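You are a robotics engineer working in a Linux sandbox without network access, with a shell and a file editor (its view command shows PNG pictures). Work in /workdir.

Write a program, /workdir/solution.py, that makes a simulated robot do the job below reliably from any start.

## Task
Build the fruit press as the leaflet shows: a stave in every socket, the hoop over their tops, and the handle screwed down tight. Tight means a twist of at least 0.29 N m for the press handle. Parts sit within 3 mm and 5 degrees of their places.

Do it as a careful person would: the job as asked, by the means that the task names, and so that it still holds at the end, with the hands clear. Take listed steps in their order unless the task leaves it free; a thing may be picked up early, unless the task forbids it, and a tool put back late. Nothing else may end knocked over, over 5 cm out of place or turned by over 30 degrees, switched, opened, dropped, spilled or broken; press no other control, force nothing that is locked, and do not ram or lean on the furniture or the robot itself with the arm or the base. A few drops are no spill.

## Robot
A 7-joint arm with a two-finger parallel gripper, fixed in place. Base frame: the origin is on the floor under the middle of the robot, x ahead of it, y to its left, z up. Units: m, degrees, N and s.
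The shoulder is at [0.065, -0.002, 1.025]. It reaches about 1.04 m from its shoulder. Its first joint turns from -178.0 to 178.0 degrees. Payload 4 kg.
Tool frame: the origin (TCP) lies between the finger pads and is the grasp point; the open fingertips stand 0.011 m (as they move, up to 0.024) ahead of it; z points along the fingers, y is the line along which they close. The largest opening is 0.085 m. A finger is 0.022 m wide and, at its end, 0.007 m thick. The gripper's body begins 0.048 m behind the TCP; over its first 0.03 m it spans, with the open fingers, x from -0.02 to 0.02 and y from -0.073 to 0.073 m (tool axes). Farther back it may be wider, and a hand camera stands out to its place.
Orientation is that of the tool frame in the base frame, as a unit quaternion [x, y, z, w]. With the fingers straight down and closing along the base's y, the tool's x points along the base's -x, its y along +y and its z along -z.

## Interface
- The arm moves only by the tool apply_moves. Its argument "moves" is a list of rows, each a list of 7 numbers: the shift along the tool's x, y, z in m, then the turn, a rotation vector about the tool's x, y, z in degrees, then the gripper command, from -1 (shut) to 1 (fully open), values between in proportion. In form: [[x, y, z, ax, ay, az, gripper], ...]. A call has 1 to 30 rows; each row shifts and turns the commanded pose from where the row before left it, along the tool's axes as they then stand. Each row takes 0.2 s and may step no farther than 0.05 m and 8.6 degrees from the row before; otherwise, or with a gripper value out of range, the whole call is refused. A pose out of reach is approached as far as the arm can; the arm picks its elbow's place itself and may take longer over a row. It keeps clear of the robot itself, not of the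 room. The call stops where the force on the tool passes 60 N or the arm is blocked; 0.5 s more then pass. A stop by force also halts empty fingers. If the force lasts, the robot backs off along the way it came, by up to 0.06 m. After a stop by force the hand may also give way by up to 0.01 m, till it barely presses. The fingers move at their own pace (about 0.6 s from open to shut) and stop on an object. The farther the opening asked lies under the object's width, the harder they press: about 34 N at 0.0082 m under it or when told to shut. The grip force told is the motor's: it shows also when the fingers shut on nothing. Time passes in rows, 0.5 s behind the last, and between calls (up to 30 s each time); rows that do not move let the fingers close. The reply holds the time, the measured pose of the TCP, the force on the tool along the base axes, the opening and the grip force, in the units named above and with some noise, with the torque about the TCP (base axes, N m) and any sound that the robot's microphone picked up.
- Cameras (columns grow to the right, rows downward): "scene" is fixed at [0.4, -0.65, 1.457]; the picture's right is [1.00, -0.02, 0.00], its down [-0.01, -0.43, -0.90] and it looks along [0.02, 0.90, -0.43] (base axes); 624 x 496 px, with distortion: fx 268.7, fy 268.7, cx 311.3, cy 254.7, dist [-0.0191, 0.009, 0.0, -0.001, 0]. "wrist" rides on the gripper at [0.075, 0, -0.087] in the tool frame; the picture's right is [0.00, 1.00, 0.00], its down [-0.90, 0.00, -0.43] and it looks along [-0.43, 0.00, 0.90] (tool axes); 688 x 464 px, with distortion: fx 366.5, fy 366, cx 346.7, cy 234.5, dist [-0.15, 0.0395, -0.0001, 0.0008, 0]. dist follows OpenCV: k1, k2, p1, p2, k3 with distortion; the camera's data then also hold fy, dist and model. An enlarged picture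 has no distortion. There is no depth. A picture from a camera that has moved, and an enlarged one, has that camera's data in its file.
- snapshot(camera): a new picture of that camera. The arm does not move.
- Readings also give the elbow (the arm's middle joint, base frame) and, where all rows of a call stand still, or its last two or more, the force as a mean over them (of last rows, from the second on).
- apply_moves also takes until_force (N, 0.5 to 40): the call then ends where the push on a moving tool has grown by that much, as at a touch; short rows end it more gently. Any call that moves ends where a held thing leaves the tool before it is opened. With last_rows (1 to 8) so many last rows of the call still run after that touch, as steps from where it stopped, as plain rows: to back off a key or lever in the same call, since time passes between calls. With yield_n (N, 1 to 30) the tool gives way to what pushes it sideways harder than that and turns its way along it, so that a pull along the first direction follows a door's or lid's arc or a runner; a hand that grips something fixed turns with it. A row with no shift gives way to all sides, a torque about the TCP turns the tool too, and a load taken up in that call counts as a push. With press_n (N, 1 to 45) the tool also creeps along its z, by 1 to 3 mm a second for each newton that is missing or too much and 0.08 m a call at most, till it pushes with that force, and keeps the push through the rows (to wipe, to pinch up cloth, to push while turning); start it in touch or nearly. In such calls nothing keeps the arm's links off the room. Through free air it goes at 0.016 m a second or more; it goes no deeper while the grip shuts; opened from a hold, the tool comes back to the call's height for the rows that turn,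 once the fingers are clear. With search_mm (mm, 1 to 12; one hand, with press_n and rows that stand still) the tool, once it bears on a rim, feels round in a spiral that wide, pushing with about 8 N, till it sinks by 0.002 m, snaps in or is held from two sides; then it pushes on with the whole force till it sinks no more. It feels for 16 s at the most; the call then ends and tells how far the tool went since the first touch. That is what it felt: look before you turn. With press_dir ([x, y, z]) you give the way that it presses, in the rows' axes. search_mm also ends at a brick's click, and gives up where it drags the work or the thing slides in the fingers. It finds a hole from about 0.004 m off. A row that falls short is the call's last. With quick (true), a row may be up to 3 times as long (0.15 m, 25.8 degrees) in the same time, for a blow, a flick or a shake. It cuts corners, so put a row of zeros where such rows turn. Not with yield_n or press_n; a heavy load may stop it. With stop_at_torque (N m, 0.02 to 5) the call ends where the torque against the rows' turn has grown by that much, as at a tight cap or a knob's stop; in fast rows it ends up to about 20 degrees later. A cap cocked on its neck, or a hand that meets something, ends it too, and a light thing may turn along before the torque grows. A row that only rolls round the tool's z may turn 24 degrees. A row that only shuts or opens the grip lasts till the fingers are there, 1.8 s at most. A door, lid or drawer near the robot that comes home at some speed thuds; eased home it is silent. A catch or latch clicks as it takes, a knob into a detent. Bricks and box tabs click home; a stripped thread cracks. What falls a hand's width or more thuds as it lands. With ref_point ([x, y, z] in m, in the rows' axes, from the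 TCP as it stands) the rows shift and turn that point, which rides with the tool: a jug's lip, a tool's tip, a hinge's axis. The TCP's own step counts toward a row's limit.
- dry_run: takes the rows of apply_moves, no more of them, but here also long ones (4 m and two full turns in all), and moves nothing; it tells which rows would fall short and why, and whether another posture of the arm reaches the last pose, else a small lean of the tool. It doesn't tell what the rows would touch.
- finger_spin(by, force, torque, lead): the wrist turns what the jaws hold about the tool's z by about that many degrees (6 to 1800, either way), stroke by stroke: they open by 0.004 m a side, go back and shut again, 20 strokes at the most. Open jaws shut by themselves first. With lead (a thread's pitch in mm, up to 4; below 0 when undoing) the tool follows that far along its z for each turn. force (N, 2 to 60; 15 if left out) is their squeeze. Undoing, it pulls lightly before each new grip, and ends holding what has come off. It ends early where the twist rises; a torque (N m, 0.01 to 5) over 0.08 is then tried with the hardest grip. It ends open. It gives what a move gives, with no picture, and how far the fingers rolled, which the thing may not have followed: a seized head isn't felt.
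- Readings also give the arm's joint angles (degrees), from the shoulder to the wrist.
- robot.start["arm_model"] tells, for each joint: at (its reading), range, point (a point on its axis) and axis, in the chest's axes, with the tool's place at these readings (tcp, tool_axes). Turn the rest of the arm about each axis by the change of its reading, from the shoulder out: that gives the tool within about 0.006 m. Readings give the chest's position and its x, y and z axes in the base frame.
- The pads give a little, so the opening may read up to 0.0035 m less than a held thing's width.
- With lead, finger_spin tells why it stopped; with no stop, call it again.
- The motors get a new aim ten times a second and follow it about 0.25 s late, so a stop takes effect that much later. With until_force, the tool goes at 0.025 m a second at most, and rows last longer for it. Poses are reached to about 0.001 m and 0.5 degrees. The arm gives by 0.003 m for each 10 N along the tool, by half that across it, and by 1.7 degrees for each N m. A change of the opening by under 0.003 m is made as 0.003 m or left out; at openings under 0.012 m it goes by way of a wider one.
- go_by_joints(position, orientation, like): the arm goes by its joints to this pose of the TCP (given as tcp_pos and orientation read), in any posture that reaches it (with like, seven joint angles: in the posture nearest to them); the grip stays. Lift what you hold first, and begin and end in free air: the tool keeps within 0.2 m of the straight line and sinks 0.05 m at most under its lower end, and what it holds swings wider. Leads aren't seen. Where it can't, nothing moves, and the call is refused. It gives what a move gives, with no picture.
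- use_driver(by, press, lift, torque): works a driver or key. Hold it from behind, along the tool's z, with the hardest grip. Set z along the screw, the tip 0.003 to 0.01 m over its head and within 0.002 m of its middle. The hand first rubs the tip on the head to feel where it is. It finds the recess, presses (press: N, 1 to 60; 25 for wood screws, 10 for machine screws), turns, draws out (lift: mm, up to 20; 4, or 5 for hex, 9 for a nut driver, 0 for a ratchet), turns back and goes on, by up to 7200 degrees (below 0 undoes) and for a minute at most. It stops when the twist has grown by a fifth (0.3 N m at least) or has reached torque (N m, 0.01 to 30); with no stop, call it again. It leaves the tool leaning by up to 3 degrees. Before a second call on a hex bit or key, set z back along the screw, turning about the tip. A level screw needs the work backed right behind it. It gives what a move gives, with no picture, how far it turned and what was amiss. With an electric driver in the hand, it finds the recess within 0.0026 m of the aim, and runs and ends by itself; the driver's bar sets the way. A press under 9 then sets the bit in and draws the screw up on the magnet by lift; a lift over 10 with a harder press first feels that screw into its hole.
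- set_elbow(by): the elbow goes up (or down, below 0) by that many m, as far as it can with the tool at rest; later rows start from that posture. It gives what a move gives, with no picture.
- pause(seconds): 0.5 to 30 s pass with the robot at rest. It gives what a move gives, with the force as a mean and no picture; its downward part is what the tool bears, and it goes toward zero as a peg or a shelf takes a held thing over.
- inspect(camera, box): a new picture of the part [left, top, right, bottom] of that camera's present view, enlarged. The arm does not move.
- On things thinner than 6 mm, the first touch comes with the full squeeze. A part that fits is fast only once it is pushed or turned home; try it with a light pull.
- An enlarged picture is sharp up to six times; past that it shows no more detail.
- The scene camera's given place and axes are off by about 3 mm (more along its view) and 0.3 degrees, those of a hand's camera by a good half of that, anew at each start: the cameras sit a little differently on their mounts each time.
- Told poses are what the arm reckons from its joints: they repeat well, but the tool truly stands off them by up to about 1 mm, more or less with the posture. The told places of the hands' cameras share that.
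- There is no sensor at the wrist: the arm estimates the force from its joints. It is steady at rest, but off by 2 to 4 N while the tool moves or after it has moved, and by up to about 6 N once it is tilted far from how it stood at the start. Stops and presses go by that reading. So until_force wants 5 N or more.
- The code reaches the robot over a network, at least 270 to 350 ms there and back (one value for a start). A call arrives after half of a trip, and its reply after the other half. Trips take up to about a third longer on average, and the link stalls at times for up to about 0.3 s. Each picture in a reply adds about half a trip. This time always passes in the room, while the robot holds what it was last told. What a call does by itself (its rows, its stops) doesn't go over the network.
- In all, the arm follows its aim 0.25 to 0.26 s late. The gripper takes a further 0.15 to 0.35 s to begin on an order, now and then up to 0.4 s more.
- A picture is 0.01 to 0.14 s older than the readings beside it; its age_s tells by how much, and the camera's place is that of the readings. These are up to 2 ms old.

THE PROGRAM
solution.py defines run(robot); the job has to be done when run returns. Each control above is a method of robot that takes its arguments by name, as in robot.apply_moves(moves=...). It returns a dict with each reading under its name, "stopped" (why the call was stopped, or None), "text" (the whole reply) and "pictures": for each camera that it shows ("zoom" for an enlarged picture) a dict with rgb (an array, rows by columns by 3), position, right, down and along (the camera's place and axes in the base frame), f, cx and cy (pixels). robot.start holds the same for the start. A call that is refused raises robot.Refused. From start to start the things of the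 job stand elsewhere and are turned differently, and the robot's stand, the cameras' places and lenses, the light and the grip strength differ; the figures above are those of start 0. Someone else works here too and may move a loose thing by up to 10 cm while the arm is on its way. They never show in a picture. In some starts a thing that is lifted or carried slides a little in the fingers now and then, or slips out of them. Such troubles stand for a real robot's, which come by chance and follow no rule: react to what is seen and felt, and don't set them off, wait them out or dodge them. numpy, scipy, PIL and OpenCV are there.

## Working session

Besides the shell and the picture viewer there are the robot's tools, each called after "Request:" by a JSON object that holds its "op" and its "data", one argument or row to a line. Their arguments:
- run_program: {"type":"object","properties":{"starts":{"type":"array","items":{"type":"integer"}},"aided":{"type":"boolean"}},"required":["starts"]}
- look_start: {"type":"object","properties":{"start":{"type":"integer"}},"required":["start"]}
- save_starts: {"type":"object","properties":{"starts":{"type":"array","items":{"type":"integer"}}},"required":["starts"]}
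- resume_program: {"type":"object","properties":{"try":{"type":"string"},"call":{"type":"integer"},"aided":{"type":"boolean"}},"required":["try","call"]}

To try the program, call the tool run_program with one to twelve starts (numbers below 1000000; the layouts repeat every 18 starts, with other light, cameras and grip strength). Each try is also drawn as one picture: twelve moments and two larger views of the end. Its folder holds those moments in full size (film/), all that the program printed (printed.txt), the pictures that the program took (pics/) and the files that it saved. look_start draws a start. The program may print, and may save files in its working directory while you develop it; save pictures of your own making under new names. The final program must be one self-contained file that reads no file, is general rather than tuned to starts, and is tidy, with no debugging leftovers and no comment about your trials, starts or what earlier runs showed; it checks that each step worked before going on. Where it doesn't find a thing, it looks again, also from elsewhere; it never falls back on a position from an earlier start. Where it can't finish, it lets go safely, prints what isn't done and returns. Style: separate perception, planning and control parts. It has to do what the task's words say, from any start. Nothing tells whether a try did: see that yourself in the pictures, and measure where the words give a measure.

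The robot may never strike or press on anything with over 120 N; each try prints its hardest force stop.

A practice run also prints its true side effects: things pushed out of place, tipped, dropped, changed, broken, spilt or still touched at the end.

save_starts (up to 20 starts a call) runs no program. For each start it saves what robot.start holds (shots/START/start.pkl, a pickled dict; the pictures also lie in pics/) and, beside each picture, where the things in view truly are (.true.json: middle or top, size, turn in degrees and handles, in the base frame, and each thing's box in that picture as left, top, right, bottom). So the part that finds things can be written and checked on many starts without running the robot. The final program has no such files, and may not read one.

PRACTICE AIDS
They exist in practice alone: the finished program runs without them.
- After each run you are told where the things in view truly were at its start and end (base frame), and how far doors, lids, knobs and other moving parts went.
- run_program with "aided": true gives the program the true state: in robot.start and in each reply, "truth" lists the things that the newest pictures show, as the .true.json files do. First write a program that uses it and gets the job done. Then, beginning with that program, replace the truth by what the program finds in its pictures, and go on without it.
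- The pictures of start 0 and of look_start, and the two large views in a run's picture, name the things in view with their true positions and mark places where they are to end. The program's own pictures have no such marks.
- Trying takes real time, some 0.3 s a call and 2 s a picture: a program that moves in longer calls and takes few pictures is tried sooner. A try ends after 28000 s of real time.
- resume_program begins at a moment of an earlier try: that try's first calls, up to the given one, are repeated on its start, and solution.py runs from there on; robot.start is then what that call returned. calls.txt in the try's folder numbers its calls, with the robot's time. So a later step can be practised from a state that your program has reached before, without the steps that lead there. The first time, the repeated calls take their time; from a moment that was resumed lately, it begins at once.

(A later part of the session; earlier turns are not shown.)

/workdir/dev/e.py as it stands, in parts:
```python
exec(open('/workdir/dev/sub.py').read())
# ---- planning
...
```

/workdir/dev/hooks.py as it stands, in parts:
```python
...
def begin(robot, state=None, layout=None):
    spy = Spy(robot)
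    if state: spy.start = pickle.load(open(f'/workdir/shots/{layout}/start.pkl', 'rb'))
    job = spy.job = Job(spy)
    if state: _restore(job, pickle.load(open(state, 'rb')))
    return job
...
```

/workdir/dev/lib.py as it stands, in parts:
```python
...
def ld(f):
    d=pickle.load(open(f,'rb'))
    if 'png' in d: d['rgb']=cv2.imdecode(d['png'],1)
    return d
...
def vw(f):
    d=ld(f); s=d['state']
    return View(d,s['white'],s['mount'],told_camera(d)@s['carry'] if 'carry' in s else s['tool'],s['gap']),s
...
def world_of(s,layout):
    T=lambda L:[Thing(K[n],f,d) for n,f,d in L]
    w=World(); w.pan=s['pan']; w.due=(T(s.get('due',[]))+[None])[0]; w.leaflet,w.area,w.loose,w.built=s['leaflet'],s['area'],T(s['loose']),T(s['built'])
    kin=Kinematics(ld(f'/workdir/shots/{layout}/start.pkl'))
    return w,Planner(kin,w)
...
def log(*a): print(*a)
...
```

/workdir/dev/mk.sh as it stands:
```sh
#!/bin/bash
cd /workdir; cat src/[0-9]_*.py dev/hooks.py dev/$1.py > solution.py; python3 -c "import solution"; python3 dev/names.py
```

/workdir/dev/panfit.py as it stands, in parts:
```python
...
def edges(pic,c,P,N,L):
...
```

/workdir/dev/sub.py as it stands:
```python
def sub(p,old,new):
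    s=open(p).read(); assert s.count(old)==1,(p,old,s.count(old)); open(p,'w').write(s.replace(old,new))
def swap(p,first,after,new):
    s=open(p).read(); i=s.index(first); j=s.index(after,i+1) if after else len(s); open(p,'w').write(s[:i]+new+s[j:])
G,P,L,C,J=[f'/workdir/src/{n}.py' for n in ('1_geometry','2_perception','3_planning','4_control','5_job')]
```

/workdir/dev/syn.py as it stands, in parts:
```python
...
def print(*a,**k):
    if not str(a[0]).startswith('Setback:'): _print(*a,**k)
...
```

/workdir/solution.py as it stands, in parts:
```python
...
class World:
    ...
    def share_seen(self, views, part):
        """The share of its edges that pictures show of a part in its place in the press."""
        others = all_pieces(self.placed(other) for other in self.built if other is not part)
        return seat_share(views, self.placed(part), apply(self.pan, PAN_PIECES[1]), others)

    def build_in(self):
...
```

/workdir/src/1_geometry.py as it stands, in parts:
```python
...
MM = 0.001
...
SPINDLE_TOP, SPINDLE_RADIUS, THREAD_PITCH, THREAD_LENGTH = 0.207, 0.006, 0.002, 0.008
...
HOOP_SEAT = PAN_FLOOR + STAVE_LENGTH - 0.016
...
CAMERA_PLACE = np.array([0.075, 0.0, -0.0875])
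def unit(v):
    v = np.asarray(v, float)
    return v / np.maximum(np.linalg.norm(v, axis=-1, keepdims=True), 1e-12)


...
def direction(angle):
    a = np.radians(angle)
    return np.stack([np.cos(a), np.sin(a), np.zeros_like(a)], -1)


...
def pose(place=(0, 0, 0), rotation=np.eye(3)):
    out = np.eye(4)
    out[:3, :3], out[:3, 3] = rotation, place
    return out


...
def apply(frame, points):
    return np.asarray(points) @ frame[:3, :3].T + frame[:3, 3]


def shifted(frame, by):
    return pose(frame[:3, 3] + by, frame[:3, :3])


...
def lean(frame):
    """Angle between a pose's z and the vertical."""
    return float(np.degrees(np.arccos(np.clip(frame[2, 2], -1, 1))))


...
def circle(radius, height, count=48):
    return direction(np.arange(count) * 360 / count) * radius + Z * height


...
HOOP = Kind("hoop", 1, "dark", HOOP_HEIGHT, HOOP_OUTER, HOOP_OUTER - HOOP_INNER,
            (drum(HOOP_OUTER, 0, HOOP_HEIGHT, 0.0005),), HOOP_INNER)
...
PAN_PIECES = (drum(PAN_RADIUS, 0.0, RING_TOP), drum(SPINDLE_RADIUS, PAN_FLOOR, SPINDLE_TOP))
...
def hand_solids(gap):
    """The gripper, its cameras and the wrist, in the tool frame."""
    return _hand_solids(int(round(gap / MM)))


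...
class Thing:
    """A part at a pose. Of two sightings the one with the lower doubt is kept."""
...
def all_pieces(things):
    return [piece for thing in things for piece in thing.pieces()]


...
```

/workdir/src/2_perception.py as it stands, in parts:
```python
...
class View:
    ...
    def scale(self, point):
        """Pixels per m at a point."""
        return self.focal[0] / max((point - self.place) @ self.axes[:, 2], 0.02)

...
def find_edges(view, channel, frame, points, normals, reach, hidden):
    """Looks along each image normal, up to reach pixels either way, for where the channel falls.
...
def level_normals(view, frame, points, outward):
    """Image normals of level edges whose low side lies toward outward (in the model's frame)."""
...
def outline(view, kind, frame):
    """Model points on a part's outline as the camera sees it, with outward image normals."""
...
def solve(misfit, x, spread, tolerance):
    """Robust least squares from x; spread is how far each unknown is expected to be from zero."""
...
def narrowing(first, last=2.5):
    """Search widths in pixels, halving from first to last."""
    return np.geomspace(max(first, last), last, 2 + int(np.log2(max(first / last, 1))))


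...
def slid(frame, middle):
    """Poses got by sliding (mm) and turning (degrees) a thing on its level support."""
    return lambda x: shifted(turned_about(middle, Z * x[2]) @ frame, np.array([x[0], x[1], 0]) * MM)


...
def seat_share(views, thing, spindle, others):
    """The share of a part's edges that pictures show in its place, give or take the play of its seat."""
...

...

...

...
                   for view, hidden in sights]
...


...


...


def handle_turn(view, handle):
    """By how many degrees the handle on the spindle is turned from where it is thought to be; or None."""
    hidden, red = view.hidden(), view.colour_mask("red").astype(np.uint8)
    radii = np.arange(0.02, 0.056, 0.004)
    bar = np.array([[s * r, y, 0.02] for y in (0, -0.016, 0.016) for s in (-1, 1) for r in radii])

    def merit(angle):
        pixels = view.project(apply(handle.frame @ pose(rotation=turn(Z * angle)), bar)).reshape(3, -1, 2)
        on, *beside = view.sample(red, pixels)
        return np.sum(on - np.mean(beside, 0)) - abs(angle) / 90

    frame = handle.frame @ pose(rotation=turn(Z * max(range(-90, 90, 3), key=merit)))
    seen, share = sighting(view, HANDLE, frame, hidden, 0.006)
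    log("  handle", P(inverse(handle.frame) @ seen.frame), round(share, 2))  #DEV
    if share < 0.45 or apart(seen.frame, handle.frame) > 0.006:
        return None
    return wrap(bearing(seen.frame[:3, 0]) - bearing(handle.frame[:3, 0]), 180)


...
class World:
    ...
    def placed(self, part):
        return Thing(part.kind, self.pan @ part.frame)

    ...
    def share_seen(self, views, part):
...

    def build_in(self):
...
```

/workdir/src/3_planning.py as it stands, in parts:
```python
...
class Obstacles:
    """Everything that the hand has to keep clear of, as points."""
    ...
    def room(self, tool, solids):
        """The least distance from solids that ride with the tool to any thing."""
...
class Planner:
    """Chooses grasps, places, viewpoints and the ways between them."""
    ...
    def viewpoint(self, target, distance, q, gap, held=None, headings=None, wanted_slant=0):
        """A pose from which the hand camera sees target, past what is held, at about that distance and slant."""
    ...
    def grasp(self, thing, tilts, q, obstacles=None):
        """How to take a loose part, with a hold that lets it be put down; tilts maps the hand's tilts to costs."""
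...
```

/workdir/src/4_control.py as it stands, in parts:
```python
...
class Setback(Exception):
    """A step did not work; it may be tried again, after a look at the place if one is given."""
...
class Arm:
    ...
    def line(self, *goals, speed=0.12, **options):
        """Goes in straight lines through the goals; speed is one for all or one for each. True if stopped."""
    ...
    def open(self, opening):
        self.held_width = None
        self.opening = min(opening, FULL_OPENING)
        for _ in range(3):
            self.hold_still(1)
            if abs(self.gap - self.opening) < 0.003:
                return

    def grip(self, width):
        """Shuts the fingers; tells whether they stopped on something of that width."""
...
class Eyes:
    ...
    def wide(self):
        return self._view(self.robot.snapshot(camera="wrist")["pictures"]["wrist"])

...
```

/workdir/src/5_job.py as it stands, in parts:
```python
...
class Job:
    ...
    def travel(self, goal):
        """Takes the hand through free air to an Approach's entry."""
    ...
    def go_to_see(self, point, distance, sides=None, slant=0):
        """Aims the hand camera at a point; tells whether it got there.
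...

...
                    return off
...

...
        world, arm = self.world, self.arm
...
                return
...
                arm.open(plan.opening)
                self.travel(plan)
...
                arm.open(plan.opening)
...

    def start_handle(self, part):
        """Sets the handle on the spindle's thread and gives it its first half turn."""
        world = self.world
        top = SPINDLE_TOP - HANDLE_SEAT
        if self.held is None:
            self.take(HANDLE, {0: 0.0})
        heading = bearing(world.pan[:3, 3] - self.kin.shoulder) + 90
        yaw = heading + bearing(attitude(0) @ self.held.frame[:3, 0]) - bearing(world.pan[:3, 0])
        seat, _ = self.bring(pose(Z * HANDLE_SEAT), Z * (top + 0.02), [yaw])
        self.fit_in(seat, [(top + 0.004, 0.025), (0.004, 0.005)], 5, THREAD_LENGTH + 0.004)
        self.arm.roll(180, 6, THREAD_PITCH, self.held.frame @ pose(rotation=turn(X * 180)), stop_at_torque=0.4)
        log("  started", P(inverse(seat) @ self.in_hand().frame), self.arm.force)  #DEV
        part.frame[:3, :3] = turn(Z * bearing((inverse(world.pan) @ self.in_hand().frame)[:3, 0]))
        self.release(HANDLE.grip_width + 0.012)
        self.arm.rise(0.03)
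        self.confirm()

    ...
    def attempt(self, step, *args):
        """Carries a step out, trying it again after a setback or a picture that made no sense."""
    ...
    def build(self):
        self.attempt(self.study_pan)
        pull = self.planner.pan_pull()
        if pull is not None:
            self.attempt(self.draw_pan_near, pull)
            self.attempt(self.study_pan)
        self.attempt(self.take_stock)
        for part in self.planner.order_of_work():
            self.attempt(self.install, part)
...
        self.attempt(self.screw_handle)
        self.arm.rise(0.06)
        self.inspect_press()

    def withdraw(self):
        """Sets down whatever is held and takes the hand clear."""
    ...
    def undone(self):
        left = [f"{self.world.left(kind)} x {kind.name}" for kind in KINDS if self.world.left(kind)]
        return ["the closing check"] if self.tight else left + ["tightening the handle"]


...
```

```bash
cd /workdir && cat > dev/ed.py <<'EOF'
exec(open('/workdir/dev/sub.py').read())
sub(P,'''def handle_turn(view, handle):
''','''def level_shift(sights, channel, frame, edges_of, reach):
    """The level shift that lays a model's edges on those in the pictures, and the share of them that then match."""
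    pose_of, x = slid(frame, frame[:3, 3]), np.zeros(3)

    def misfit(v):
        return np.concatenate([edges.misfit(view, pose_of(v)) for edges, (view, _) in zip(matches, sights)])

    for pixels in narrowing(reach * sights[0][0].scale(frame[:3, 3]), 1.5):
        matches = [find_edges(view, channel, pose_of(x), *edges_of(view, pose_of(x)), pixels, hidden)
                   for view, hidden in sights]
        x = solve(misfit, x, (5, 5, 0.01), (pixels + 1) / 2)
    return np.r_[x[:2] * MM, 0], np.sum(abs(misfit(x)) < 1.2) / max(sum(edges.sought for edges in matches), 30)


def hoop_shift(views, pan):
    """How far the hoop on the staves lies beside its place, and the share of its edges that bear that out."""
    sights = [(view, view.hidden([apply(pan, PAN_PIECES[1])])) for view in views]
    return level_shift(sights, None, shifted(pan, Z * HOOP_SEAT), lambda view, at: outline(view, HOOP, at), 0.009)


def hoop_off_axis(view, pan):
    """How far the hoop lies off the spindle's top in a picture from above; None if the hoop is not seen."""
    rim = circle(SPINDLE_RADIUS - 0.0005, 0.0)
    hoop, hoop_share = hoop_shift([view], pan)
    top, top_share = level_shift([(view, view.hidden())], "light", shifted(pan, Z * SPINDLE_TOP),
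                                 lambda _, at: (rim, level_normals(view, at, rim, unit(rim))), 0.003)
    return None if hoop_share < 0.6 else hoop - top * (top_share > 0.6 and np.linalg.norm(top) < 0.003)


def handle_turn(view, handle):
''')
sub(P,'''        """The share of its edges that pictures show of a part in its place in the press."""
        others = all_pieces(self.placed(other) for other in self.built if other is not part)
        return seat_share(views, self.placed(part), apply(self.pan, PAN_PIECES[1]), others)
''','''        """The share of its edges that pictures show of a part in its place; a hoop just laid need not be centred."""
        thing, others = self.placed(part), all_pieces(self.placed(other) for other in self.built if other is not part)
        if part is self.due and part.kind is HOOP:
            thing.frame = shifted(thing.frame, np.clip(hoop_shift(views, self.pan)[0], -0.008, 0.008))
        return seat_share(views, thing, apply(self.pan, PAN_PIECES[1]), others)
''')
sub(J,'''    def start_handle(self, part):
''','''    def sight_hoop(self):
        """Looks down on the hoop on the staves. Gives how far it lies off the spindle's axis."""
        for distance, sides in ((0.2, None), (0.28, (90, 60)), (0.28, (-90, -60))):
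            if self.go_to_see(apply(self.world.pan, Z * SPINDLE_TOP), distance, sides):
                off = hoop_off_axis(self.eyes.wide(), self.world.pan)
                log("  hoop off", None if off is None else off * 1000)  #DEV
                if off is not None:
                    return off
        raise Setback("the hoop is not seen on the staves")

    def centre_hoop(self):
        """The staves can lean in their sockets: a hoop that lies off the axis is drawn back by its wall."""
        world, arm = self.world, self.arm
        for allowed in (0.0016, 0.002, 0.0025, 0.0025):
            off = self.sight_hoop()
            if np.linalg.norm(off) < allowed:
                return
            plan = self.planner.grasp(Thing(HOOP, shifted(world.pan, Z * HOOP_SEAT + off)), Planner.ANY_TILT, arm.q)
            if plan is not None:
                arm.open(plan.opening)
                self.travel(plan)
                if not arm.line(plan.tool, speed=0.025, until_force=8) and arm.grip(HOOP.grip_width):
                    arm.line(shifted(plan.tool, -off), speed=0.005, until_force=15)
                arm.open(plan.opening)
                arm.line(plan.entry, speed=0.06)
        raise Setback("the hoop stays off the middle")

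    def start_handle(self, part):
''')
sub(J,'''            self.attempt(self.install, part)
''','''            self.attempt(self.install, part)
            if part.kind is HOOP:
                self.attempt(self.centre_hoop)
''')
EOF
python3 dev/ed.py && cat > dev/h2.py <<'EOF'
exec(open('/workdir/dev/lib.py').read())
import os
for r in sorted(glob.glob('/workdir/runs/03[18]_start*')):
    s=ld(r+'/state_17.pkl'); w,pl=world_of(s,int(r.split('start')[1])%18)
    t0=time.time()
    vp=pl.viewpoint(apply(w.pan,Z*SPINDLE_TOP),0.2,s['q'],s['gap'])
    cam=apply(vp.entry,CAMERA_PLACE)-apply(w.pan,Z*SPINDLE_TOP)
    out=[]
    for a in (0,120,240):
        p=pl.grasp(Thing(HOOP,shifted(w.pan,Z*HOOP_SEAT+direction(a)*0.005)),Planner.ANY_TILT,vp.q)
        out.append(None if p is None else (round(180-lean(p.tool)),round(p.cost,1),round(1000*min(Obstacles(w).room(t,hand_solids(p.opening)) for t in p.way),1)))
    # the share with and without a hoop
    fs=sorted(glob.glob(r+'/[0-9]*.pkl')); sh=[]
    prev=None
    for f in fs:
        st=pickle.load(open(f,'rb'))['state']
        if st and st['due'] and not st['held'] and prev['held'] and len(st['built']) in(15,16) and np.linalg.norm(st['tool'][:2,3]-st['pan'][:2,3])<0.16:
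            v,st=vw(f); w,_=world_of(st,0); w.due=Thing(HOOP,pose(Z*HOOP_SEAT))
            sh.append((st['due'][0][0],round(w.share_seen([v],w.due),2),round(w.share_seen([v],Thing(HOOP,pose(Z*HOOP_SEAT))),2)))
        prev=st or prev
    print(r[-10:],(cam*1000).round(),out,sh,round(time.time()-t0))
EOF
python3 dev/h2.py
```

```text
    seat [ 0.08 -0.89 -0.52 -2.43  0.01  0.04] 263
    seat [-0.72 -0.2  -0.41 -0.96  0.74  0.16] 258
    seat [ 0.02 -0.05  0.17 -0.08  0.21  0.07] 297
    seat [ 1.53 -0.18  0.08 -0.12  0.32  0.06] 298
31_start72 [  0.   0. 200.] [(30, np.float64(2.3), np.float64(3.7)), (30, np.float64(2.1), np.float64(5.4)), (30, np.float64(2.2), np.float64(5.2))] [('stave', np.float64(0.33), np.float64(0.21)), ('hoop', np.float64(0.86), np.float64(0.87))] 5
    seat [-0.63 -0.01 -0.52  1.28 -0.77 -0.11] 273
    seat [ 0.13  0.22 -0.17  0.89  0.54 -0.02] 274
    seat [ 0.01  0.01  0.09 -0.08  0.23  0.03] 297
    seat [ 1.29  1.4   0.02 -0.16  0.16  0.07] 297
31_start73 [  0.  -0. 200.] [(30, np.float64(2.6), np.float64(3.8)), (30, np.float64(1.9), np.float64(5.3)), (30, np.float64(2.4), np.float64(4.2))] [('stave', np.float64(0.24), np.float64(0.14)), ('hoop', np.float64(0.94), np.float64(0.92))] 5
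    seat [-0.27  0.36 -0.53  0.89 -1.26 -0.03] 270
    seat [-0.08 -0.13  0.07 -1.18  0.02  0.02] 265
    seat [-0.04 -0.02 -0.14 -0.18 -0.17  0.04] 297
    seat [ 0.75  1.21 -0.21 -0.19 -0.22  0.03] 297
31_start78 [  0.   0. 200.] [(30, np.float64(2.5), np.float64(4.2)), (30, np.float64(2.0), np.float64(4.8)), (30, np.float64(2.3), np.float64(4.8))] [('stave', np.float64(0.27), np.float64(0.12)), ('hoop', np.float64(0.96), np.float64(0.95))] 5
    seat [ 0.25  0.67 -0.5   0.61 -0.41  0.04] 269
    seat [-0.19  0.03 -0.01  0.58 -0.62  0.04] 264
    seat [-0.03 -0.06  0.14  0.03  0.02  0.  ] 297
    seat [ 0.75 -1.08 -0.04 -0.21 -0.32  0.02] 296
31_start79 [  0.   0. 200.] [(30, np.float64(2.4), np.float64(4.2)), (30, np.float64(2.4), np.float64(4.5)), (30, np.float64(2.2), np.float64(4.4))] [('stave', np.float64(0.25), np.float64(0.11)), ('hoop', np.float64(0.93), np.float64(0.91))] 5
    seat [-0.64  0.3  -0.64  1.67 -0.19  0.09] 271
    seat [ 0.48  0.25 -0.02 -0.25  0.6   0.01] 270
    seat [ 0.22 -0.13 -0.43 -0.12 -0.13 -0.03] 284
    seat [-0.35  0.77 -0.54  0.21 -0.14 -0.04] 284
31_start80 [  0.   0. 200.] [(30, np.float64(2.5), np.float64(3.9)), (30, np.float64(2.0), np.float64(4.9)), (30, np.float64(2.3), np.float64(4.9))] [('stave', np.float64(0.29), np.float64(0.12)), ('hoop', np.float64(0.94), np.float64(0.91))] 5
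    seat [-0.72 -0.32 -0.62  1.78 -1.26 -0.01] 270
    seat [ 0.71  0.17  0.07 -0.1   0.49 -0.01] 267
    seat [-0.02 -0.01 -0.03  0.05 -0.16  0.04] 298
    seat [-0.55  0.16 -0.08  0.05 -0.04  0.04] 298
31_start81 [  0.  -0. 200.] [(30, np.float64(2.5), np.float64(4.3)), (30, np.float64(1.9), np.float64(5.2)), (30, np.float64(2.4), np.float64(4.9))] [('stave', np.float64(0.3), np.float64(0.12)), ('hoop', np.float64(0.93), np.float64(0.92))] 5
    seat [-0.32  0.36 -0.46  1.28 -1.73  0.02] 274
    seat [ 1.05 -0.45 -0.17 -0.24  0.58 -0.03] 278
    seat [-0.   -0.06 -0.06  0.17 -0.08 -0.05] 298
    seat [ 1.76  0.85 -0.3   0.19  0.12  0.04] 299
31_start82 [  0.   0. 200.] [(30, np.float64(2.2), np.float64(4.1)), (30, np.float64(2.2), np.float64(4.7)), (30, np.float64(2.4), np.float64(4.8))] [('stave', np.float64(0.32), np.float64(0.16)), ('hoop', np.float64(0.91), np.float64(0.89))] 5
    seat [-0.05  0.19 -0.41  0.57 -0.28  0.02] 268
    seat [-0.02 -0.16  0.05 -0.21 -0.24  0.01] 265
    seat [ 0.04 -0.08 -0.14  0.21  0.04 -0.01] 295
    seat [-0.76 -0.84 -0.09  0.24  0.13 -0.04] 295
31_start83 [  0.  -0. 200.] [(30, np.float64(2.4), np.float64(4.1)), (30, np.float64(1.9), np.float64(5.0)), (30, np.float64(2.5), np.float64(4.2))] [('stave', np.float64(0.26), np.float64(0.17)), ('hoop', np.float64(0.93), np.float64(0.94))] 4
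    seat [-0.31  0.24 -0.26  1.23 -0.03 -0.02] 269
    seat [ 0.07  0.19 -0.05 -0.42  0.14 -0.02] 259
    seat [-0.02  0.01  0.05  0.15 -0.1   0.01] 297
    seat [ 1.03  1.88 -0.1   0.07 -0.11 -0.  ] 297
31_start84 [  0.  -0. 200.] [(30, np.float64(2.5), np.float64(3.8)), (30, np.float64(1.9), np.float64(5.1)), (30, np.float64(2.5), np.float64(3.9))] [('stave', np.float64(0.25), np.float64(0.13)), ('hoop', np.float64(0.9), np.float64(0.9))] 4
    seat [ 0.42 -0.08 -0.06  1.64 -1.46  0.02] 269
    seat [ 0.85  0.04 -0.04 -0.01  1.08 -0.16] 264
    seat [ 0.03  0.02 -0.04 -0.09  0.24  0.  ] 294
    seat [-1.27 -0.04 -0.06 -0.02  0.32 -0.01] 294
31_start85 [  0.   0. 200.] [(30, np.float64(2.4), np.float64(4.2)), (30, np.float64(2.3), np.float64(4.7)), (30, np.float64(2.2), np.float64(4.7))] [('stave', np.float64(0.23), np.float64(0.12)), ('hoop', np.float64(0.91), np.float64(0.92))] 4
    seat [-0.26  1.06 -0.51 -0.54 -2.14  0.17] 275
    seat [-0.03 -0.26  0.02  1.   -0.57  0.02] 270
    seat [-0.03  0.   -0.13 -0.    0.11 -0.09] 298
    seat [ 1.33  0.5  -0.34  0.4   0.03 -0.06] 297
31_start86 [  0.   0. 200.] [(30, np.float64(2.0), np.float64(4.9)), (30, np.float64(2.5), np.float64(3.6)), (30, np.float64(2.2), np.float64(4.9))] [('stave', np.float64(0.21), np.float64(0.11)), ('hoop', np.float64(0.96), np.float64(0.95))] 5
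    seat [ 0.27  0.12 -0.84  2.18 -2.57  0.02] 276
    seat [ 0.43 -0.71 -0.1   0.29  0.33 -0.04] 277
    seat [-0.01 -0.03 -0.05  0.07 -0.06  0.05] 302
    seat [ 2.12 -0.01 -0.14 -0.05 -0.1   0.01] 302
31_start89 [  0.   0. 200.] [(30, np.float64(2.2), np.float64(4.2)), (30, np.float64(2.1), np.float64(4.6)), (30, np.float64(2.3), np.float64(4.7))] [('stave', np.float64(0.34), np.float64(0.16)), ('hoop', np.float64(0.94), np.float64(0.93))] 5
    seat [-0.63  0.23 -0.61  1.22 -0.16 -0.05] 274
    seat [ 0.86  0.49  0.08 -0.8   0.52 -0.05] 271
    seat [ 0.11 -0.07 -0.3  -0.07 -0.16  0.05] 283
    seat [-1.97  0.57 -0.57  0.03 -0.16  0.01] 282
_start1016 [  0.   0. 200.] [(30, np.float64(2.5), np.float64(3.8)), (30, np.float64(1.9), np.float64(4.9)), (30, np.float64(2.3), np.float64(5.2))] [('stave', np.float64(0.28), np.float64(0.12)), ('hoop', np.float64(0.92), np.float64(0.88))] 4
    seat [-0.72 -0.41 -0.46  2.37 -0.38  0.1 ] 272
    seat [ 0.46 -0.5   0.27 -0.21 -0.05  0.04] 270
    seat [ 0.07 -0.05 -0.25 -0.19 -0.04 -0.  ] 295
    seat [-1.12  0.07 -0.4  -0.33  0.21  0.02] 295
_start1019 [  0.   0. 200.] [(30, np.float64(2.6), np.float64(3.8)), (30, np.float64(2.1), np.float64(4.4)), (30, np.float64(2.2), np.float64(4.2))] [('stave', np.float64(0.28), np.float64(0.13)), ('hoop', np.float64(0.93), np.float64(0.92))] 4
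    seat [-0.48  0.34 -0.37  1.94  0.01 -0.08] 269
    seat [ 0.13  0.4  -0.06 -0.45  0.23 -0.08] 264
    seat [ 0.09 -0.22  0.39  0.14  0.    0.07] 296
    seat [-1.39 -0.17  0.52  0.09  0.37  0.05] 296
_start1023 [ -0.   0. 200.] [(30, np.float64(2.1), np.float64(4.8)), (30, np.float64(2.2), np.float64(5.2)), (30, np.float64(2.4), np.float64(3.6))] [('stave', np.float64(0.28), np.float64(0.15)), ('hoop', np.float64(0.91), np.float64(0.94))] 5
    seat [-0.23  0.04 -0.47  0.96  0.25 -0.04] 277
    seat [-0.01  0.56 -0.15 -0.08  0.25  0.01] 272
    seat [ 0.01 -0.02 -0.15 -0.01 -0.15  0.  ] 299
    seat [-1.    1.16 -0.25 -0.04 -0.15  0.  ] 298
_start1038 [  0.   0. 200.] [(30, np.float64(2.6), np.float64(3.8)), (30, np.float64(2.3), np.float64(4.1)), (30, np.float64(2.1), np.float64(5.2))] [('stave', np.float64(0.29), np.float64(0.13)), ('hoop', np.float64(0.94), np.float64(0.93))] 4
    seat [ 0.43  0.51 -0.11  0.94 -1.84 -0.08] 266
    seat [ 0.41 -0.13 -0.06 -0.02  0.52 -0.02] 264
    seat [-0.01 -0.06 -0.09  0.13  0.07  0.04] 293
    seat [ 0.36 -0.37 -0.07  0.05 -0.02  0.04] 293
_start1047 [  0.  -0. 200.] [(30, np.float64(2.2), np.float64(4.2)), (30, np.float64(2.1), np.float64(4.6)), (30, np.float64(2.4), np.float64(4.7))] [('stave', np.float64(0.26), np.float64(0.13)), ('hoop', np.float64(0.94), np.float64(0.94))] 5
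    seat [ 0.17 -0.21 -0.54 -0.82 -2.72  0.08] 276
    seat [ 0.09  0.34 -0.09  0.46  0.39 -0.1 ] 261
    seat [-0.    0.01  0.02 -0.1  -0.11 -0.01] 297
    seat [ 0.58 -0.96  0.02 -0.27 -0.1   0.05] 297
_start1058 [  0.   0. 200.] [(30, np.float64(2.1), np.float64(4.9)), (30, np.float64(2.4), np.float64(3.6)), (30, np.float64(2.3), np.float64(4.9))] [('stave', np.float64(0.28), np.float64(0.19)), ('hoop', np.float64(0.94), np.float64(0.9))] 5
    seat [-0.1  -0.13 -0.13 -1.36 -1.83 -0.19] 269
    seat [ 0.06 -0.13 -0.08  0.33 -0.2  -0.03] 266
    seat [ 0.01  0.06 -0.09 -0.17  0.08  0.01] 298
    seat [-0.21  0.32 -0.05 -0.14  0.16  0.  ] 298
_start1062 [  0.   0. 200.] [(30, np.float64(2.4), np.float64(3.7)), (30, np.float64(2.2), np.float64(5.0)), (30, np.float64(2.1), np.float64(5.2))] [('stave', np.float64(0.29), np.float64(0.18)), ('hoop', np.float64(0.89), np.float64(0.89))] 4
    seat [ 0.06  0.39 -0.33  1.12 -1.58  0.1 ] 274
    seat [-0.35 -0.48  0.14  0.24 -0.34 -0.04] 270
    seat [ 0.03 -0.   -0.11  0.21  0.05 -0.03] 307
    seat [ 0.88 -1.73 -0.35 -0.15 -0.29 -0.03] 306
_start1069 [  0.  -0. 200.] [(30, np.float64(2.4), np.float64(4.2)), (30, np.float64(2.3), np.float64(4.7)), (30, np.float64(2.1), np.float64(4.7))] [('stave', np.float64(0.24), np.float64(0.11)), ('hoop', np.float64(0.86), np.float64(0.83))] 5
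    seat [-0.06  0.1  -0.45  2.31 -0.69  0.02] 266
    seat [ 0.71  0.17 -0.01  0.2   0.64 -0.1 ] 267
    seat [ 0.    0.04  0.05 -0.13  0.06 -0.02] 295
    seat [-0.38 -0.23  0.07 -0.11  0.11 -0.01] 295
_start1071 [  0.  -0. 200.] [(30, np.float64(2.5), np.float64(4.3)), (30, np.float64(1.9), np.float64(5.2)), (30, np.float64(2.4), np.float64(4.9))] [('stave', np.float64(0.27), np.float64(0.12)), ('hoop', np.float64(0.92), np.float64(0.91))] 5
    seat [ 0.41  0.31 -0.39  0.73 -0.14 -0.2 ] 265
    seat [-0.07  0.23 -0.01  0.02 -0.4   0.02] 260
    seat [ 0.04  0.02  0.05 -0.02  0.21  0.  ] 297
    seat [ 0.21  1.19 -0.13  0.14  0.44 -0.03] 297
_start1101 [  0.   0. 200.] [(30, np.float64(2.2), np.float64(4.2)), (30, np.float64(2.1), np.float64(4.6)), (30, np.float64(2.4), np.float64(4.7))] [('stave', np.float64(0.26), np.float64(0.12)), ('hoop', np.float64(0.96), np.float64(0.93))] 5
    seat [ 0.33  0.19 -0.22  1.57 -1.45  0.02] 271
    seat [ 0.17  0.22  0.08 -0.31  0.02  0.04] 261
    seat [-0.03 -0.13 -0.26  0.14  0.06 -0.05] 296
    seat [-0.31  1.51 -0.46  0.37  0.4  -0.07] 296
_start1114 [  0.   0. 200.] [(30, np.float64(2.4), np.float64(4.2)), (30, np.float64(2.1), np.float64(4.6)), (30, np.float64(2.4), np.float64(4.7))] [('stave', np.float64(0.25), np.float64(0.15)), ('hoop', np.float64(0.94), np.float64(0.91))] 5
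    seat [ 0.14  0.19 -0.21  1.6  -1.26 -0.07] 268
    seat [ 0.65 -0.43  0.11  0.24  0.11 -0.1 ] 263
    seat [-0.05 -0.07 -0.22 -0.08 -0.11  0.01] 295
    seat [ 0.   -0.31 -0.19 -0.11 -0.16  0.02] 295
_start1119 [  0.   0. 200.] [(30, np.float64(2.2), np.float64(4.2)), (30, np.float64(2.1), np.float64(4.5)), (30, np.float64(2.4), np.float64(4.7))] [('stave', np.float64(0.22), np.float64(0.09)), ('hoop', np.float64(0.92), np.float64(0.92))] 5
```

```bash
cd /workdir && cat > dev/x4.py <<'EOF'
def run(robot):
    job=begin(robot); log('wall',time.strftime('%H:%M:%S'))
    sight,centre=job.sight_hoop,job.centre_hoop
    pans=[t for t in robot.start['truth'] if 'pan' in t['name']]
    def sight2():
        off=sight(); T=job.robot.truth or []
        pans.extend(t for t in T if 'pan' in t['name']); h=[t for t in T if 'hoop' in t['name']]
        log('HOOP',json.dumps(dict(off=(off*1000).round(2).tolist(),hoop=h[:1],pan=pans[-1:],mine=job.world.pan[:3,3].tolist()),default=str))
        return off
    rng=np.random.default_rng(int(1e4*abs(robot.start['tcp_pos'][0])))
    def centre2():
        centre()
        for k in range(3):
            arm=job.arm; plan=job.planner.grasp(Thing(HOOP,shifted(job.world.pan,Z*HOOP_SEAT)),Planner.ANY_TILT,arm.q)
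            arm.open(plan.opening); job.travel(plan); push=direction(rng.uniform(0,360))*(0.003,0.005,0.007)[k]
            if not arm.line(plan.tool,speed=0.025,until_force=8) and arm.grip(HOOP.grip_width):
                arm.line(shifted(plan.tool,push),speed=0.005,until_force=12)
            log('PUSHED',push*1000,arm.force)
            arm.open(plan.opening); arm.line(plan.entry,speed=0.06)
            centre()
    job.sight_hoop,job.centre_hoop=sight2,centre2
    try: job.build(); log('AT END'); sight2()
    except Exception as e:
        import traceback; log('GAVE UP',traceback.format_exc()); job.withdraw(); print('GAVE UP',repr(e),job.undone())
    log('END wall',time.strftime('%H:%M:%S'),'cpu',time.process_time())
    print('built',len(job.world.built))
import json
EOF
bash dev/mk.sh x4; python3 - <<'EOF'
import json
print(json.load(open('/workdir/shots/0/pics/000_scene.true.json'))['things'][0])
EOF
```

```text
{'name': 'fruit press pan', 'centre': [0.612, 0.333, 0.843], 'size': [0.198, 0.222, 0.207], 'yaw': 48.0, 'tilt': 0, 'foot_top_z': [0.74, 0.947], 'box': [330, 263, 378, 317]}
```

Request:
{"op": "run_program", "data": {
  "starts": [90,94,98,89],
  "aided": true
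}}

```text
start 90: the program ran to its end; ended at 1343 s after 629 calls; force stops 0; side effects: none; picture: runs/046_start90/film.png
truly, at the start (base frame, m): fruit press pan middle [0.612, 0.333, 0.843], turned 48.0 degrees; pressing plate middle [0.769, 0.22, 0.755], turned -46.0 degrees; pressing block middle [0.586, 0.124, 0.758], turned 15.0 degrees; pressing block middle [0.646, 0.038, 0.758], turned 32.0 degrees; pressing block middle [0.684, 0.168, 0.758], turned 115.0 degrees; thrust collar middle [0.378, 0.278, 0.746], turned -49.0 degrees; oak stave middle [0.418, 0.396, 0.746], turned -48.0 degrees; oak stave middle [0.331, 0.376, 0.746], turned -43.0 degrees; oak stave middle [0.282, 0.477, 0.746], turned -50.0 degrees; oak stave middle [0.216, 0.479, 0.746], turned -41.0 degrees; oak stave middle [0.214, 0.55, 0.746], turned -39.0 degrees; oak stave middle [0.168, 0.69, 0.746], turned -57.0 degrees; oak stave middle [0.507, 0.541, 0.746], turned -27.0 degrees; oak stave middle [0.422, 0.556, 0.746], turned -48.0 degrees; oak stave middle [0.399, 0.606, 0.746], turned -49.0 degrees; oak stave middle [0.352, 0.62, 0.746], turned -44.0 degrees
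truly, at the end (base frame, m): fruit press pan middle [0.612, 0.333, 0.843], turned 48.0 degrees; pressing plate middle [0.602, 0.341, 0.795], turned -28.0 degrees; pressing block middle [0.602, 0.341, 0.9], turned 79.0 degrees; pressing block middle [0.602, 0.341, 0.864], turned 132.0 degrees; thrust collar middle [0.602, 0.341, 0.924], turned -57.0 degrees; oak stave middle [0.546, 0.369, 0.842], turned 63.0 degrees; oak stave middle [0.539, 0.336, 0.842], turned 93.0 degrees; oak stave middle [0.55, 0.305, 0.842], turned -57.0 degrees; oak stave middle [0.66, 0.312, 0.842], turned -117.0 degrees; oak stave middle [0.667, 0.345, 0.842], turned -87.0 degrees; oak stave middle [0.574, 0.283, 0.842], turned -27.0 degrees; oak stave middle [0.631, 0.398, 0.842], turned -27.0 degrees; oak stave middle [0.599, 0.404, 0.842], turned 3.0 degrees; oak stave middle [0.606, 0.276, 0.842], turned 3.0 degrees; oak stave middle [0.638, 0.287, 0.842], turned -146.0 degrees; oak stave middle [0.567, 0.394, 0.842], turned 33.0 degrees
Setback: the stave does not lie as it did.
built 19

start 94: the program ran to its end; ended at 1400 s after 665 calls; force stops 0; side effects: none; picture: runs/046_start94/film.png
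truly, at the start (base frame, m): fruit press pan middle [0.614, 0.024, 0.843], turned -90.0 degrees; pressing plate middle [0.637, -0.193, 0.755], turned -103.0 degrees; pressing block middle [0.464, -0.169, 0.758], turned -100.0 degrees; pressing block middle [0.539, -0.347, 0.758], turned 173.0 degrees; pressing block middle [0.625, -0.352, 0.758], turned 137.0 degrees; thrust collar middle [0.456, -0.252, 0.746], turned -62.0 degrees; oak stave middle [0.486, 0.178, 0.746], turned -90.0 degrees; oak stave middle [0.455, 0.232, 0.746], turned -95.0 degrees; oak stave middle [0.473, 0.282, 0.746], turned -93.0 degrees; oak stave middle [0.458, 0.339, 0.746], turned -94.0 degrees; oak stave middle [0.449, 0.398, 0.746], turned -91.0 degrees; oak stave middle [0.535, 0.508, 0.746], turned -71.0 degrees; oak stave middle [0.671, 0.163, 0.746], turned -98.0 degrees; oak stave middle [0.662, 0.239, 0.746], turned -95.0 degrees; oak stave middle [0.628, 0.294, 0.746], turned -94.0 degrees; oak stave middle [0.617, 0.347, 0.746], turned -93.0 degrees
truly, at the end (base frame, m): fruit press pan middle [0.614, 0.024, 0.843], turned -90.0 degrees; pressing plate middle [0.627, 0.024, 0.795], turned -101.0 degrees; pressing block middle [0.627, 0.024, 0.828], turned -101.0 degrees; pressing block middle [0.626, 0.024, 0.9], turned -136.0 degrees; thrust collar middle [0.627, 0.024, 0.924], turned -24.0 degrees; oak stave middle [0.643, 0.086, 0.842], turned -15.0 degrees; oak stave middle [0.672, 0.069, 0.842], turned 135.0 degrees; oak stave middle [0.688, 0.04, 0.842], turned -75.0 degrees; oak stave middle [0.609, -0.038, 0.842], turned -16.0 degrees; oak stave middle [0.581, -0.02, 0.842], turned -45.0 degrees; oak stave middle [0.61, 0.086, 0.842], turned 15.0 degrees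; oak stave middle [0.642, -0.038, 0.842], turned 14.0 degrees; oak stave middle [0.671, -0.021, 0.842], turned 45.0 degrees; oak stave middle [0.688, 0.007, 0.842], turned 75.0 degrees; oak stave middle [0.564, 0.041, 0.842], turned 75.0 degrees; oak stave middle [0.564, 0.008, 0.842], turned 105.0 degrees
Setback: the block does not lie as it did.
built 19

start 98: the program ran to its end; ended at 1473 s after 694 calls; force stops 0; side effects: none; picture: runs/046_start98/film.png
truly, at the start (base frame, m): fruit press pan middle [0.656, 0.158, 0.843], turned -44.0 degrees; pressing plate middle [0.872, 0.072, 0.755], turned -15.0 degrees; pressing block middle [0.746, -0.135, 0.758], turned -152.0 degrees; pressing block middle [0.855, -0.12, 0.758], turned 79.0 degrees; pressing block middle [0.788, -0.049, 0.758], turned 82.0 degrees; thrust collar middle [0.674, -0.04, 0.746], turned -15.0 degrees; oak stave middle [0.504, 0.2, 0.746], turned -41.0 degrees; oak stave middle [0.418, 0.203, 0.746], turned -44.0 degrees; oak stave middle [0.415, 0.272, 0.746], turned -47.0 degrees; oak stave middle [0.389, 0.308, 0.746], turned -44.0 degrees; oak stave middle [0.329, 0.316, 0.746], turned -36.0 degrees; oak stave middle [0.281, 0.381, 0.746], turned -53.0 degrees; oak stave middle [0.634, 0.334, 0.746], turned -55.0 degrees; oak stave middle [0.551, 0.325, 0.746], turned -49.0 degrees; oak stave middle [0.53, 0.386, 0.746], turned -51.0 degrees; oak stave middle [0.488, 0.414, 0.746], turned -41.0 degrees
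truly, at the end (base frame, m): fruit press pan middle [0.656, 0.158, 0.843], turned -44.0 degrees; pressing plate middle [0.665, 0.167, 0.795], turned 30.0 degrees; pressing block middle [0.665, 0.166, 0.9], turned 149.0 degrees; pressing block middle [0.664, 0.167, 0.864], turned 107.0 degrees; thrust collar middle [0.666, 0.167, 0.924], turned 7.0 degrees; oak stave middle [0.72, 0.135, 0.842], turned 61.0 degrees; oak stave middle [0.601, 0.166, 0.842], turned 90.0 degrees; oak stave middle [0.61, 0.135, 0.842], turned 120.0 degrees; oak stave middle [0.609, 0.198, 0.842], turned -119.0 degrees; oak stave middle [0.697, 0.112, 0.842], turned -150.0 degrees; oak stave middle [0.665, 0.103, 0.842], turned 1.0 degrees; oak stave middle [0.729, 0.167, 0.842], turned 91.0 degrees; oak stave middle [0.664, 0.231, 0.842], turned -180.0 degrees; oak stave middle [0.632, 0.222, 0.842], turned -149.0 degrees; oak stave middle [0.72, 0.199, 0.842], turned 120.0 degrees; oak stave middle [0.696, 0.222, 0.842], turned -29.0 degrees
built 19

start 89: the program ran to its end; ended at 1582 s after 728 calls; force stops 0; side effects: none; picture: runs/046_start89/film.png
truly, at the start (base frame, m): fruit press pan middle [0.612, -0.047, 0.843], turned -88.0 degrees; pressing plate middle [0.658, -0.269, 0.755], turned -65.0 degrees; pressing block middle [0.481, -0.218, 0.758], turned 79.0 degrees; pressing block middle [0.505, -0.319, 0.758], turned -71.0 degrees; pressing block middle [0.493, -0.429, 0.758], turned 66.0 degrees; thrust collar middle [0.408, -0.403, 0.746], turned -115.0 degrees; oak stave middle [0.499, 0.108, 0.746], turned -104.0 degrees; oak stave middle [0.464, 0.176, 0.746], turned -94.0 degrees; oak stave middle [0.46, 0.24, 0.746], turned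 -79.0 degrees; oak stave middle [0.477, 0.295, 0.746], turned -89.0 degrees; oak stave middle [0.451, 0.353, 0.746], turned -93.0 degrees; oak stave middle [0.469, 0.429, 0.746], turned -74.0 degrees; oak stave middle [0.659, 0.105, 0.746], turned -76.0 degrees; oak stave middle [0.644, 0.183, 0.746], turned -88.0 degrees; oak stave middle [0.651, 0.232, 0.746], turned -93.0 degrees; oak stave middle [0.63, 0.278, 0.746], turned -94.0 degrees
truly, at the end (base frame, m): fruit press pan middle [0.612, -0.047, 0.843], turned -88.0 degrees; pressing plate middle [0.624, -0.047, 0.795], turned -55.0 degrees; pressing block middle [0.625, -0.045, 0.864], turned -101.0 degrees; pressing block middle [0.625, -0.047, 0.9], turned 103.0 degrees; thrust collar middle [0.625, -0.047, 0.924], turned -68.0 degrees; oak stave middle [0.58, -0.093, 0.842], turned 137.0 degrees; oak stave middle [0.686, -0.061, 0.842], turned 77.0 degrees; oak stave middle [0.639, 0.015, 0.842], turned -13.0 degrees; oak stave middle [0.668, 0.0, 0.842], turned -43.0 degrees; oak stave middle [0.686, -0.028, 0.842], turned 107.0 degrees; oak stave middle [0.577, -0.002, 0.842], turned -134.0 degrees; oak stave middle [0.606, 0.015, 0.842], turned 17.0 degrees; oak stave middle [0.643, -0.107, 0.842], turned 17.0 degrees; oak stave middle [0.563, -0.065, 0.842], turned 107.0 degrees; oak stave middle [0.562, -0.031, 0.842], turned 77.0 degrees; oak stave middle [0.671, -0.09, 0.842], turned 47.0 degrees
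Setback: the fingers did not get a good hold of the stave.
Setback: a part slipped out of the fingers.
Setback: a part slipped out of the fingers.
Setback: the collar is not seen in its place.
built 19
```

```bash
cd /workdir && python3 - <<'EOF'
import glob,json,numpy as np
for r in sorted(glob.glob('runs/046_start*')):
    print(r)
    for l in open(r+'/log.txt'):
        if 'HOOP {' in l:
            d=json.loads(l.split('HOOP ')[1]); m=np.array(d['mine'])
            h=d['hoop'][0] if d['hoop'] else None
            print('  ',l.split(']')[0],'meas',d['off'][:2],'true',None if not h else (((np.array(h['centre'])-m)*1000).round(1),h['tilt']), (m*1000).round(1))
        elif 'PUSHED' in l or 'AT END' in l or 'SETBACK' in l: print('  ',l.strip()[:150])
EOF
grep -n -B14 -A22 "collar is not seen" runs/046_start89/log.txt | cut -c1-200
```

```text
runs/046_start89
   [147 334s] SETBACK the fingers did not get a good hold of the stave
   [472 1020s] SETBACK a part slipped out of the fingers
   [509 1122s] SETBACK a part slipped out of the fingers
   [569 1259s meas [1.32, -0.22] true None [625.1 -46.7 740.7]
   [574 1272s] PUSHED [-2.41  1.79  0.  ] [1.7 1.4 1.6]
   [578 1277s meas [0.23, 0.29] true None [625.1 -46.7 740.7]
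   [583 1290s] PUSHED [-0.18 -5.    0.  ] [2.8 2.1 0.8]
   [587 1295s meas [0.97, 0.1] true None [625.1 -46.7 740.7]
   [592 1308s] PUSHED [ 2.28 -6.62  0.  ] [-1.1  3.3  1.9]
   [596 1313s meas [-0.31, -2.63] true None [625.1 -46.7 740.7]
   [607 1335s meas [-0.02, -0.99] true None [625.1 -46.7 740.7]
   [624 1368s] SETBACK the collar is not seen in its place
   [716 1578s] AT END
   [718 1581s meas [1.97, -0.97] true None [625.1 -46.7 740.7]
runs/046_start90
   [287 617s] SETBACK the stave does not lie as it did
   [501 1076s meas [-0.19, -1.05] true None [603.4 340.3 739.8]
   [506 1088s] PUSHED [2.67 1.37 0.  ] [-0.8  1.1  0.4]
   [510 1094s meas [-0.09, 0.87] true None [603.4 340.3 739.8]
   [515 1106s] PUSHED [4.55 2.07 0.  ] [-0.6  0.8  0. ]
   [519 1111s meas [-0.47, 0.97] true None [603.4 340.3 739.8]
   [524 1123s] PUSHED [-5.42 -4.43  0.  ] [1.6 2.  0.5]
   [528 1128s meas [0.71, -0.87] true None [603.4 340.3 739.8]
   [622 1338s] AT END
   [624 1342s meas [-1.42, 0.75] true None [603.4 340.3 739.8]
runs/046_start94
   [89 202s] SETBACK the block does not lie as it did
   [513 1092s meas [1.45, 0.11] true None [627.6  24.9 740.1]
   [518 1104s] PUSHED [-0.11  3.    0.  ] [-1.  -4.3  2. ]
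   [522 1110s meas [0.7, -0.01] true None [627.6  24.9 740.1]
   [527 1122s] PUSHED [-4.6  -1.97  0.  ] [ 0.9 -2.7  1.8]
   [531 1127s meas [-1.43, -0.65] true None [627.6  24.9 740.1]
   [536 1140s] PUSHED [6.09 3.46 0.  ] [-4.3 -5.   0.8]
   [540 1145s meas [1.37, 1.91] true None [627.6  24.9 740.1]
   [551 1168s meas [0.48, 2.06] true None [627.6  24.9 740.1]
   [562 1190s meas [-0.12, 0.89] true None [627.6  24.9 740.1]
   [658 1396s] AT END
   [660 1400s meas [-0.16, 0.54] true None [627.6  24.9 740.1]
runs/046_start98
   [511 1085s meas [0.83, 1.69] true None [665.6 165.9 740.2]
   [522 1105s meas [0.12, 2.3] true None [665.6 165.9 740.2]
   [533 1126s meas [0.8, 2.05] true None [665.6 165.9 740.2]
   [539 1139s] PUSHED [2.26 1.97 0.  ] [-0.1 -2.5  2.8]
   [543 1146s meas [1.33, 2.27] true None [665.6 165.9 740.2]
   [554 1167s meas [0.69, 1.81] true None [665.6 165.9 740.2]
   [560 1180s] PUSHED [ 0.81 -4.93  0.  ] [1.4 2.8 0.2]
   [565 1187s meas [-0.34, -1.79] true None [665.6 165.9 740.2]
   [574 1207s meas [0.14, -0.49] true None [665.6 165.9 740.2]
   [580 1222s] PUSHED [-6.99  0.3   0.  ] [3.5 0.  1.2]
   [585 1229s meas [-1.09, 0.18] true None [665.6 165.9 740.2]
   [690 1468s] AT END
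   [692 1472s meas [-3.01, 0.71] true None [665.6 165.9 740.2]
308-[607 1335s] take collar [ 408. -404.  747.] tilt 0 q [ -49.   44.    0.   86.   -0.   49. -102.] cost 0.7
309-[610 1343s]   seen [-0.24  0.01  0.  ] -0.0 0.86 0.9139418710263397
310-[616 1354s] bring collar q [ -5.  38.   0.  62.  -0.  80. -99.] cost 2.0
311-[617 1354s]   hold [ 0.45  0.61 -0.38] [-0.06  0.09  0.  ] 0.95
312-[617 1354s]   pan [-0.31 -0.7   0.  ] -0.0 0.97 30
313-[617 1354s]   wood 17512 0.92
314-[618 1358s]    ! apply_moves stopped in row 10: touch
315-[618 1358s]   down [-0.5 -0.  28.1] yaw -0.1 lean 0.2 [ 2.7 -2.2  5. ]
316-[619 1363s]    ! apply_moves the tool went since the first touch: [-0.0019, -0.0012, -0.0287] | stopped in row 2: it sank and bears again, or is held from two sides; the commanded pose is now the 
317-[619 1363s]   felt [ 1.4  0.5 -0.7] yaw -0.1 lean 0.1 [-1.18 -0.88 -0.73] [ 0.95 -1.21  7.63]
318-[620 1364s]   eased [ 0.19 -0.1  -0.4 ] [ 0.7  0.  -0.8]
319-[621 1365s]   down [-0.2  0.1 -0.5] yaw -0.1 lean 0.2 [-0.5 -0.7  5.2]
320-[624 1368s]     seat [ 0.71 -0.18 -0.05  0.1   0.34 -0.01] 50
321-[624 1368s]   confirm 0.4
322:[624 1368s] SETBACK the collar is not seen in its place
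323-[624 1368s] MARK setback624
324-[624 1368s] examine [625. -47. 771.] ['collar']
325-[634 1395s]     seat [ 0.82 -0.67  0.03  0.46  0.56  0.  ] 52
326-[634 1395s]     seat [ 0.42 -0.24  0.13  0.07  0.21 -0.  ] 35
327-[634 1395s]     seat [ 0.16 -0.04  0.1   0.    0.08  0.01] 35
328-[634 1395s]     seat [ 0.62 -0.01  0.03  0.04  0.28  0.  ] 35
329-[634 1395s]   missing []
330-[634 1395s] loose [('handle', [0.423, -0.045])]
331-[634 1395s] MARK 18
332-[634 1395s] take handle [423. -45. 753.] tilt 0 q [ -7.  27.   0. 119.  -0.  33.  44.] cost 1.2
333-[638 1404s]   seen [-0.24  0.03  0.  ] -0.1 0.8 0.9447487721949377
334-[644 1418s] bring handle q [-5. 38.  0. 62. -0. 80. 90.] cost 0.9
335-[645 1418s]   hold [ 1.73  0.63 -1.04] [-0.06  0.24 -0.09] 0.92
336-[645 1418s]   pan [-0.19  0.9  -0.  ] 0.0 1.0 29
337-[645 1418s]   wood 11035 0.92
338-[646 1422s]    ! apply_moves stopped in row 11: touch
339-[646 1422s]   down [-0.1 -0.3 16.8] yaw 0.2 lean 0.2 [0.5 0.2 2.5]
340-[647 1427s]    ! apply_moves the tool went since the first touch: [-0.0007, 0.0024, -0.0099] | stopped in row 2: it sank and bears again, or is held from two sides; the commanded pose is now the m
341-[647 1427s]   felt [2.4 0.2 6.8] yaw 0.0 lean 0.4 [-0.01  2.43  6.82] [ 1.16 -0.44  7.86]
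342-[648 1429s]   eased [0.2  0.03 1.3 ] [ 0.  -0.1  0. ]
343-[649 1431s]    ! apply_moves stopped in row 6: touch
344-[649 1431s]   down [ 0.  -0.1  6.8] yaw 0.0 lean 0.4 [ 0.1 -0.1  0.8]
```

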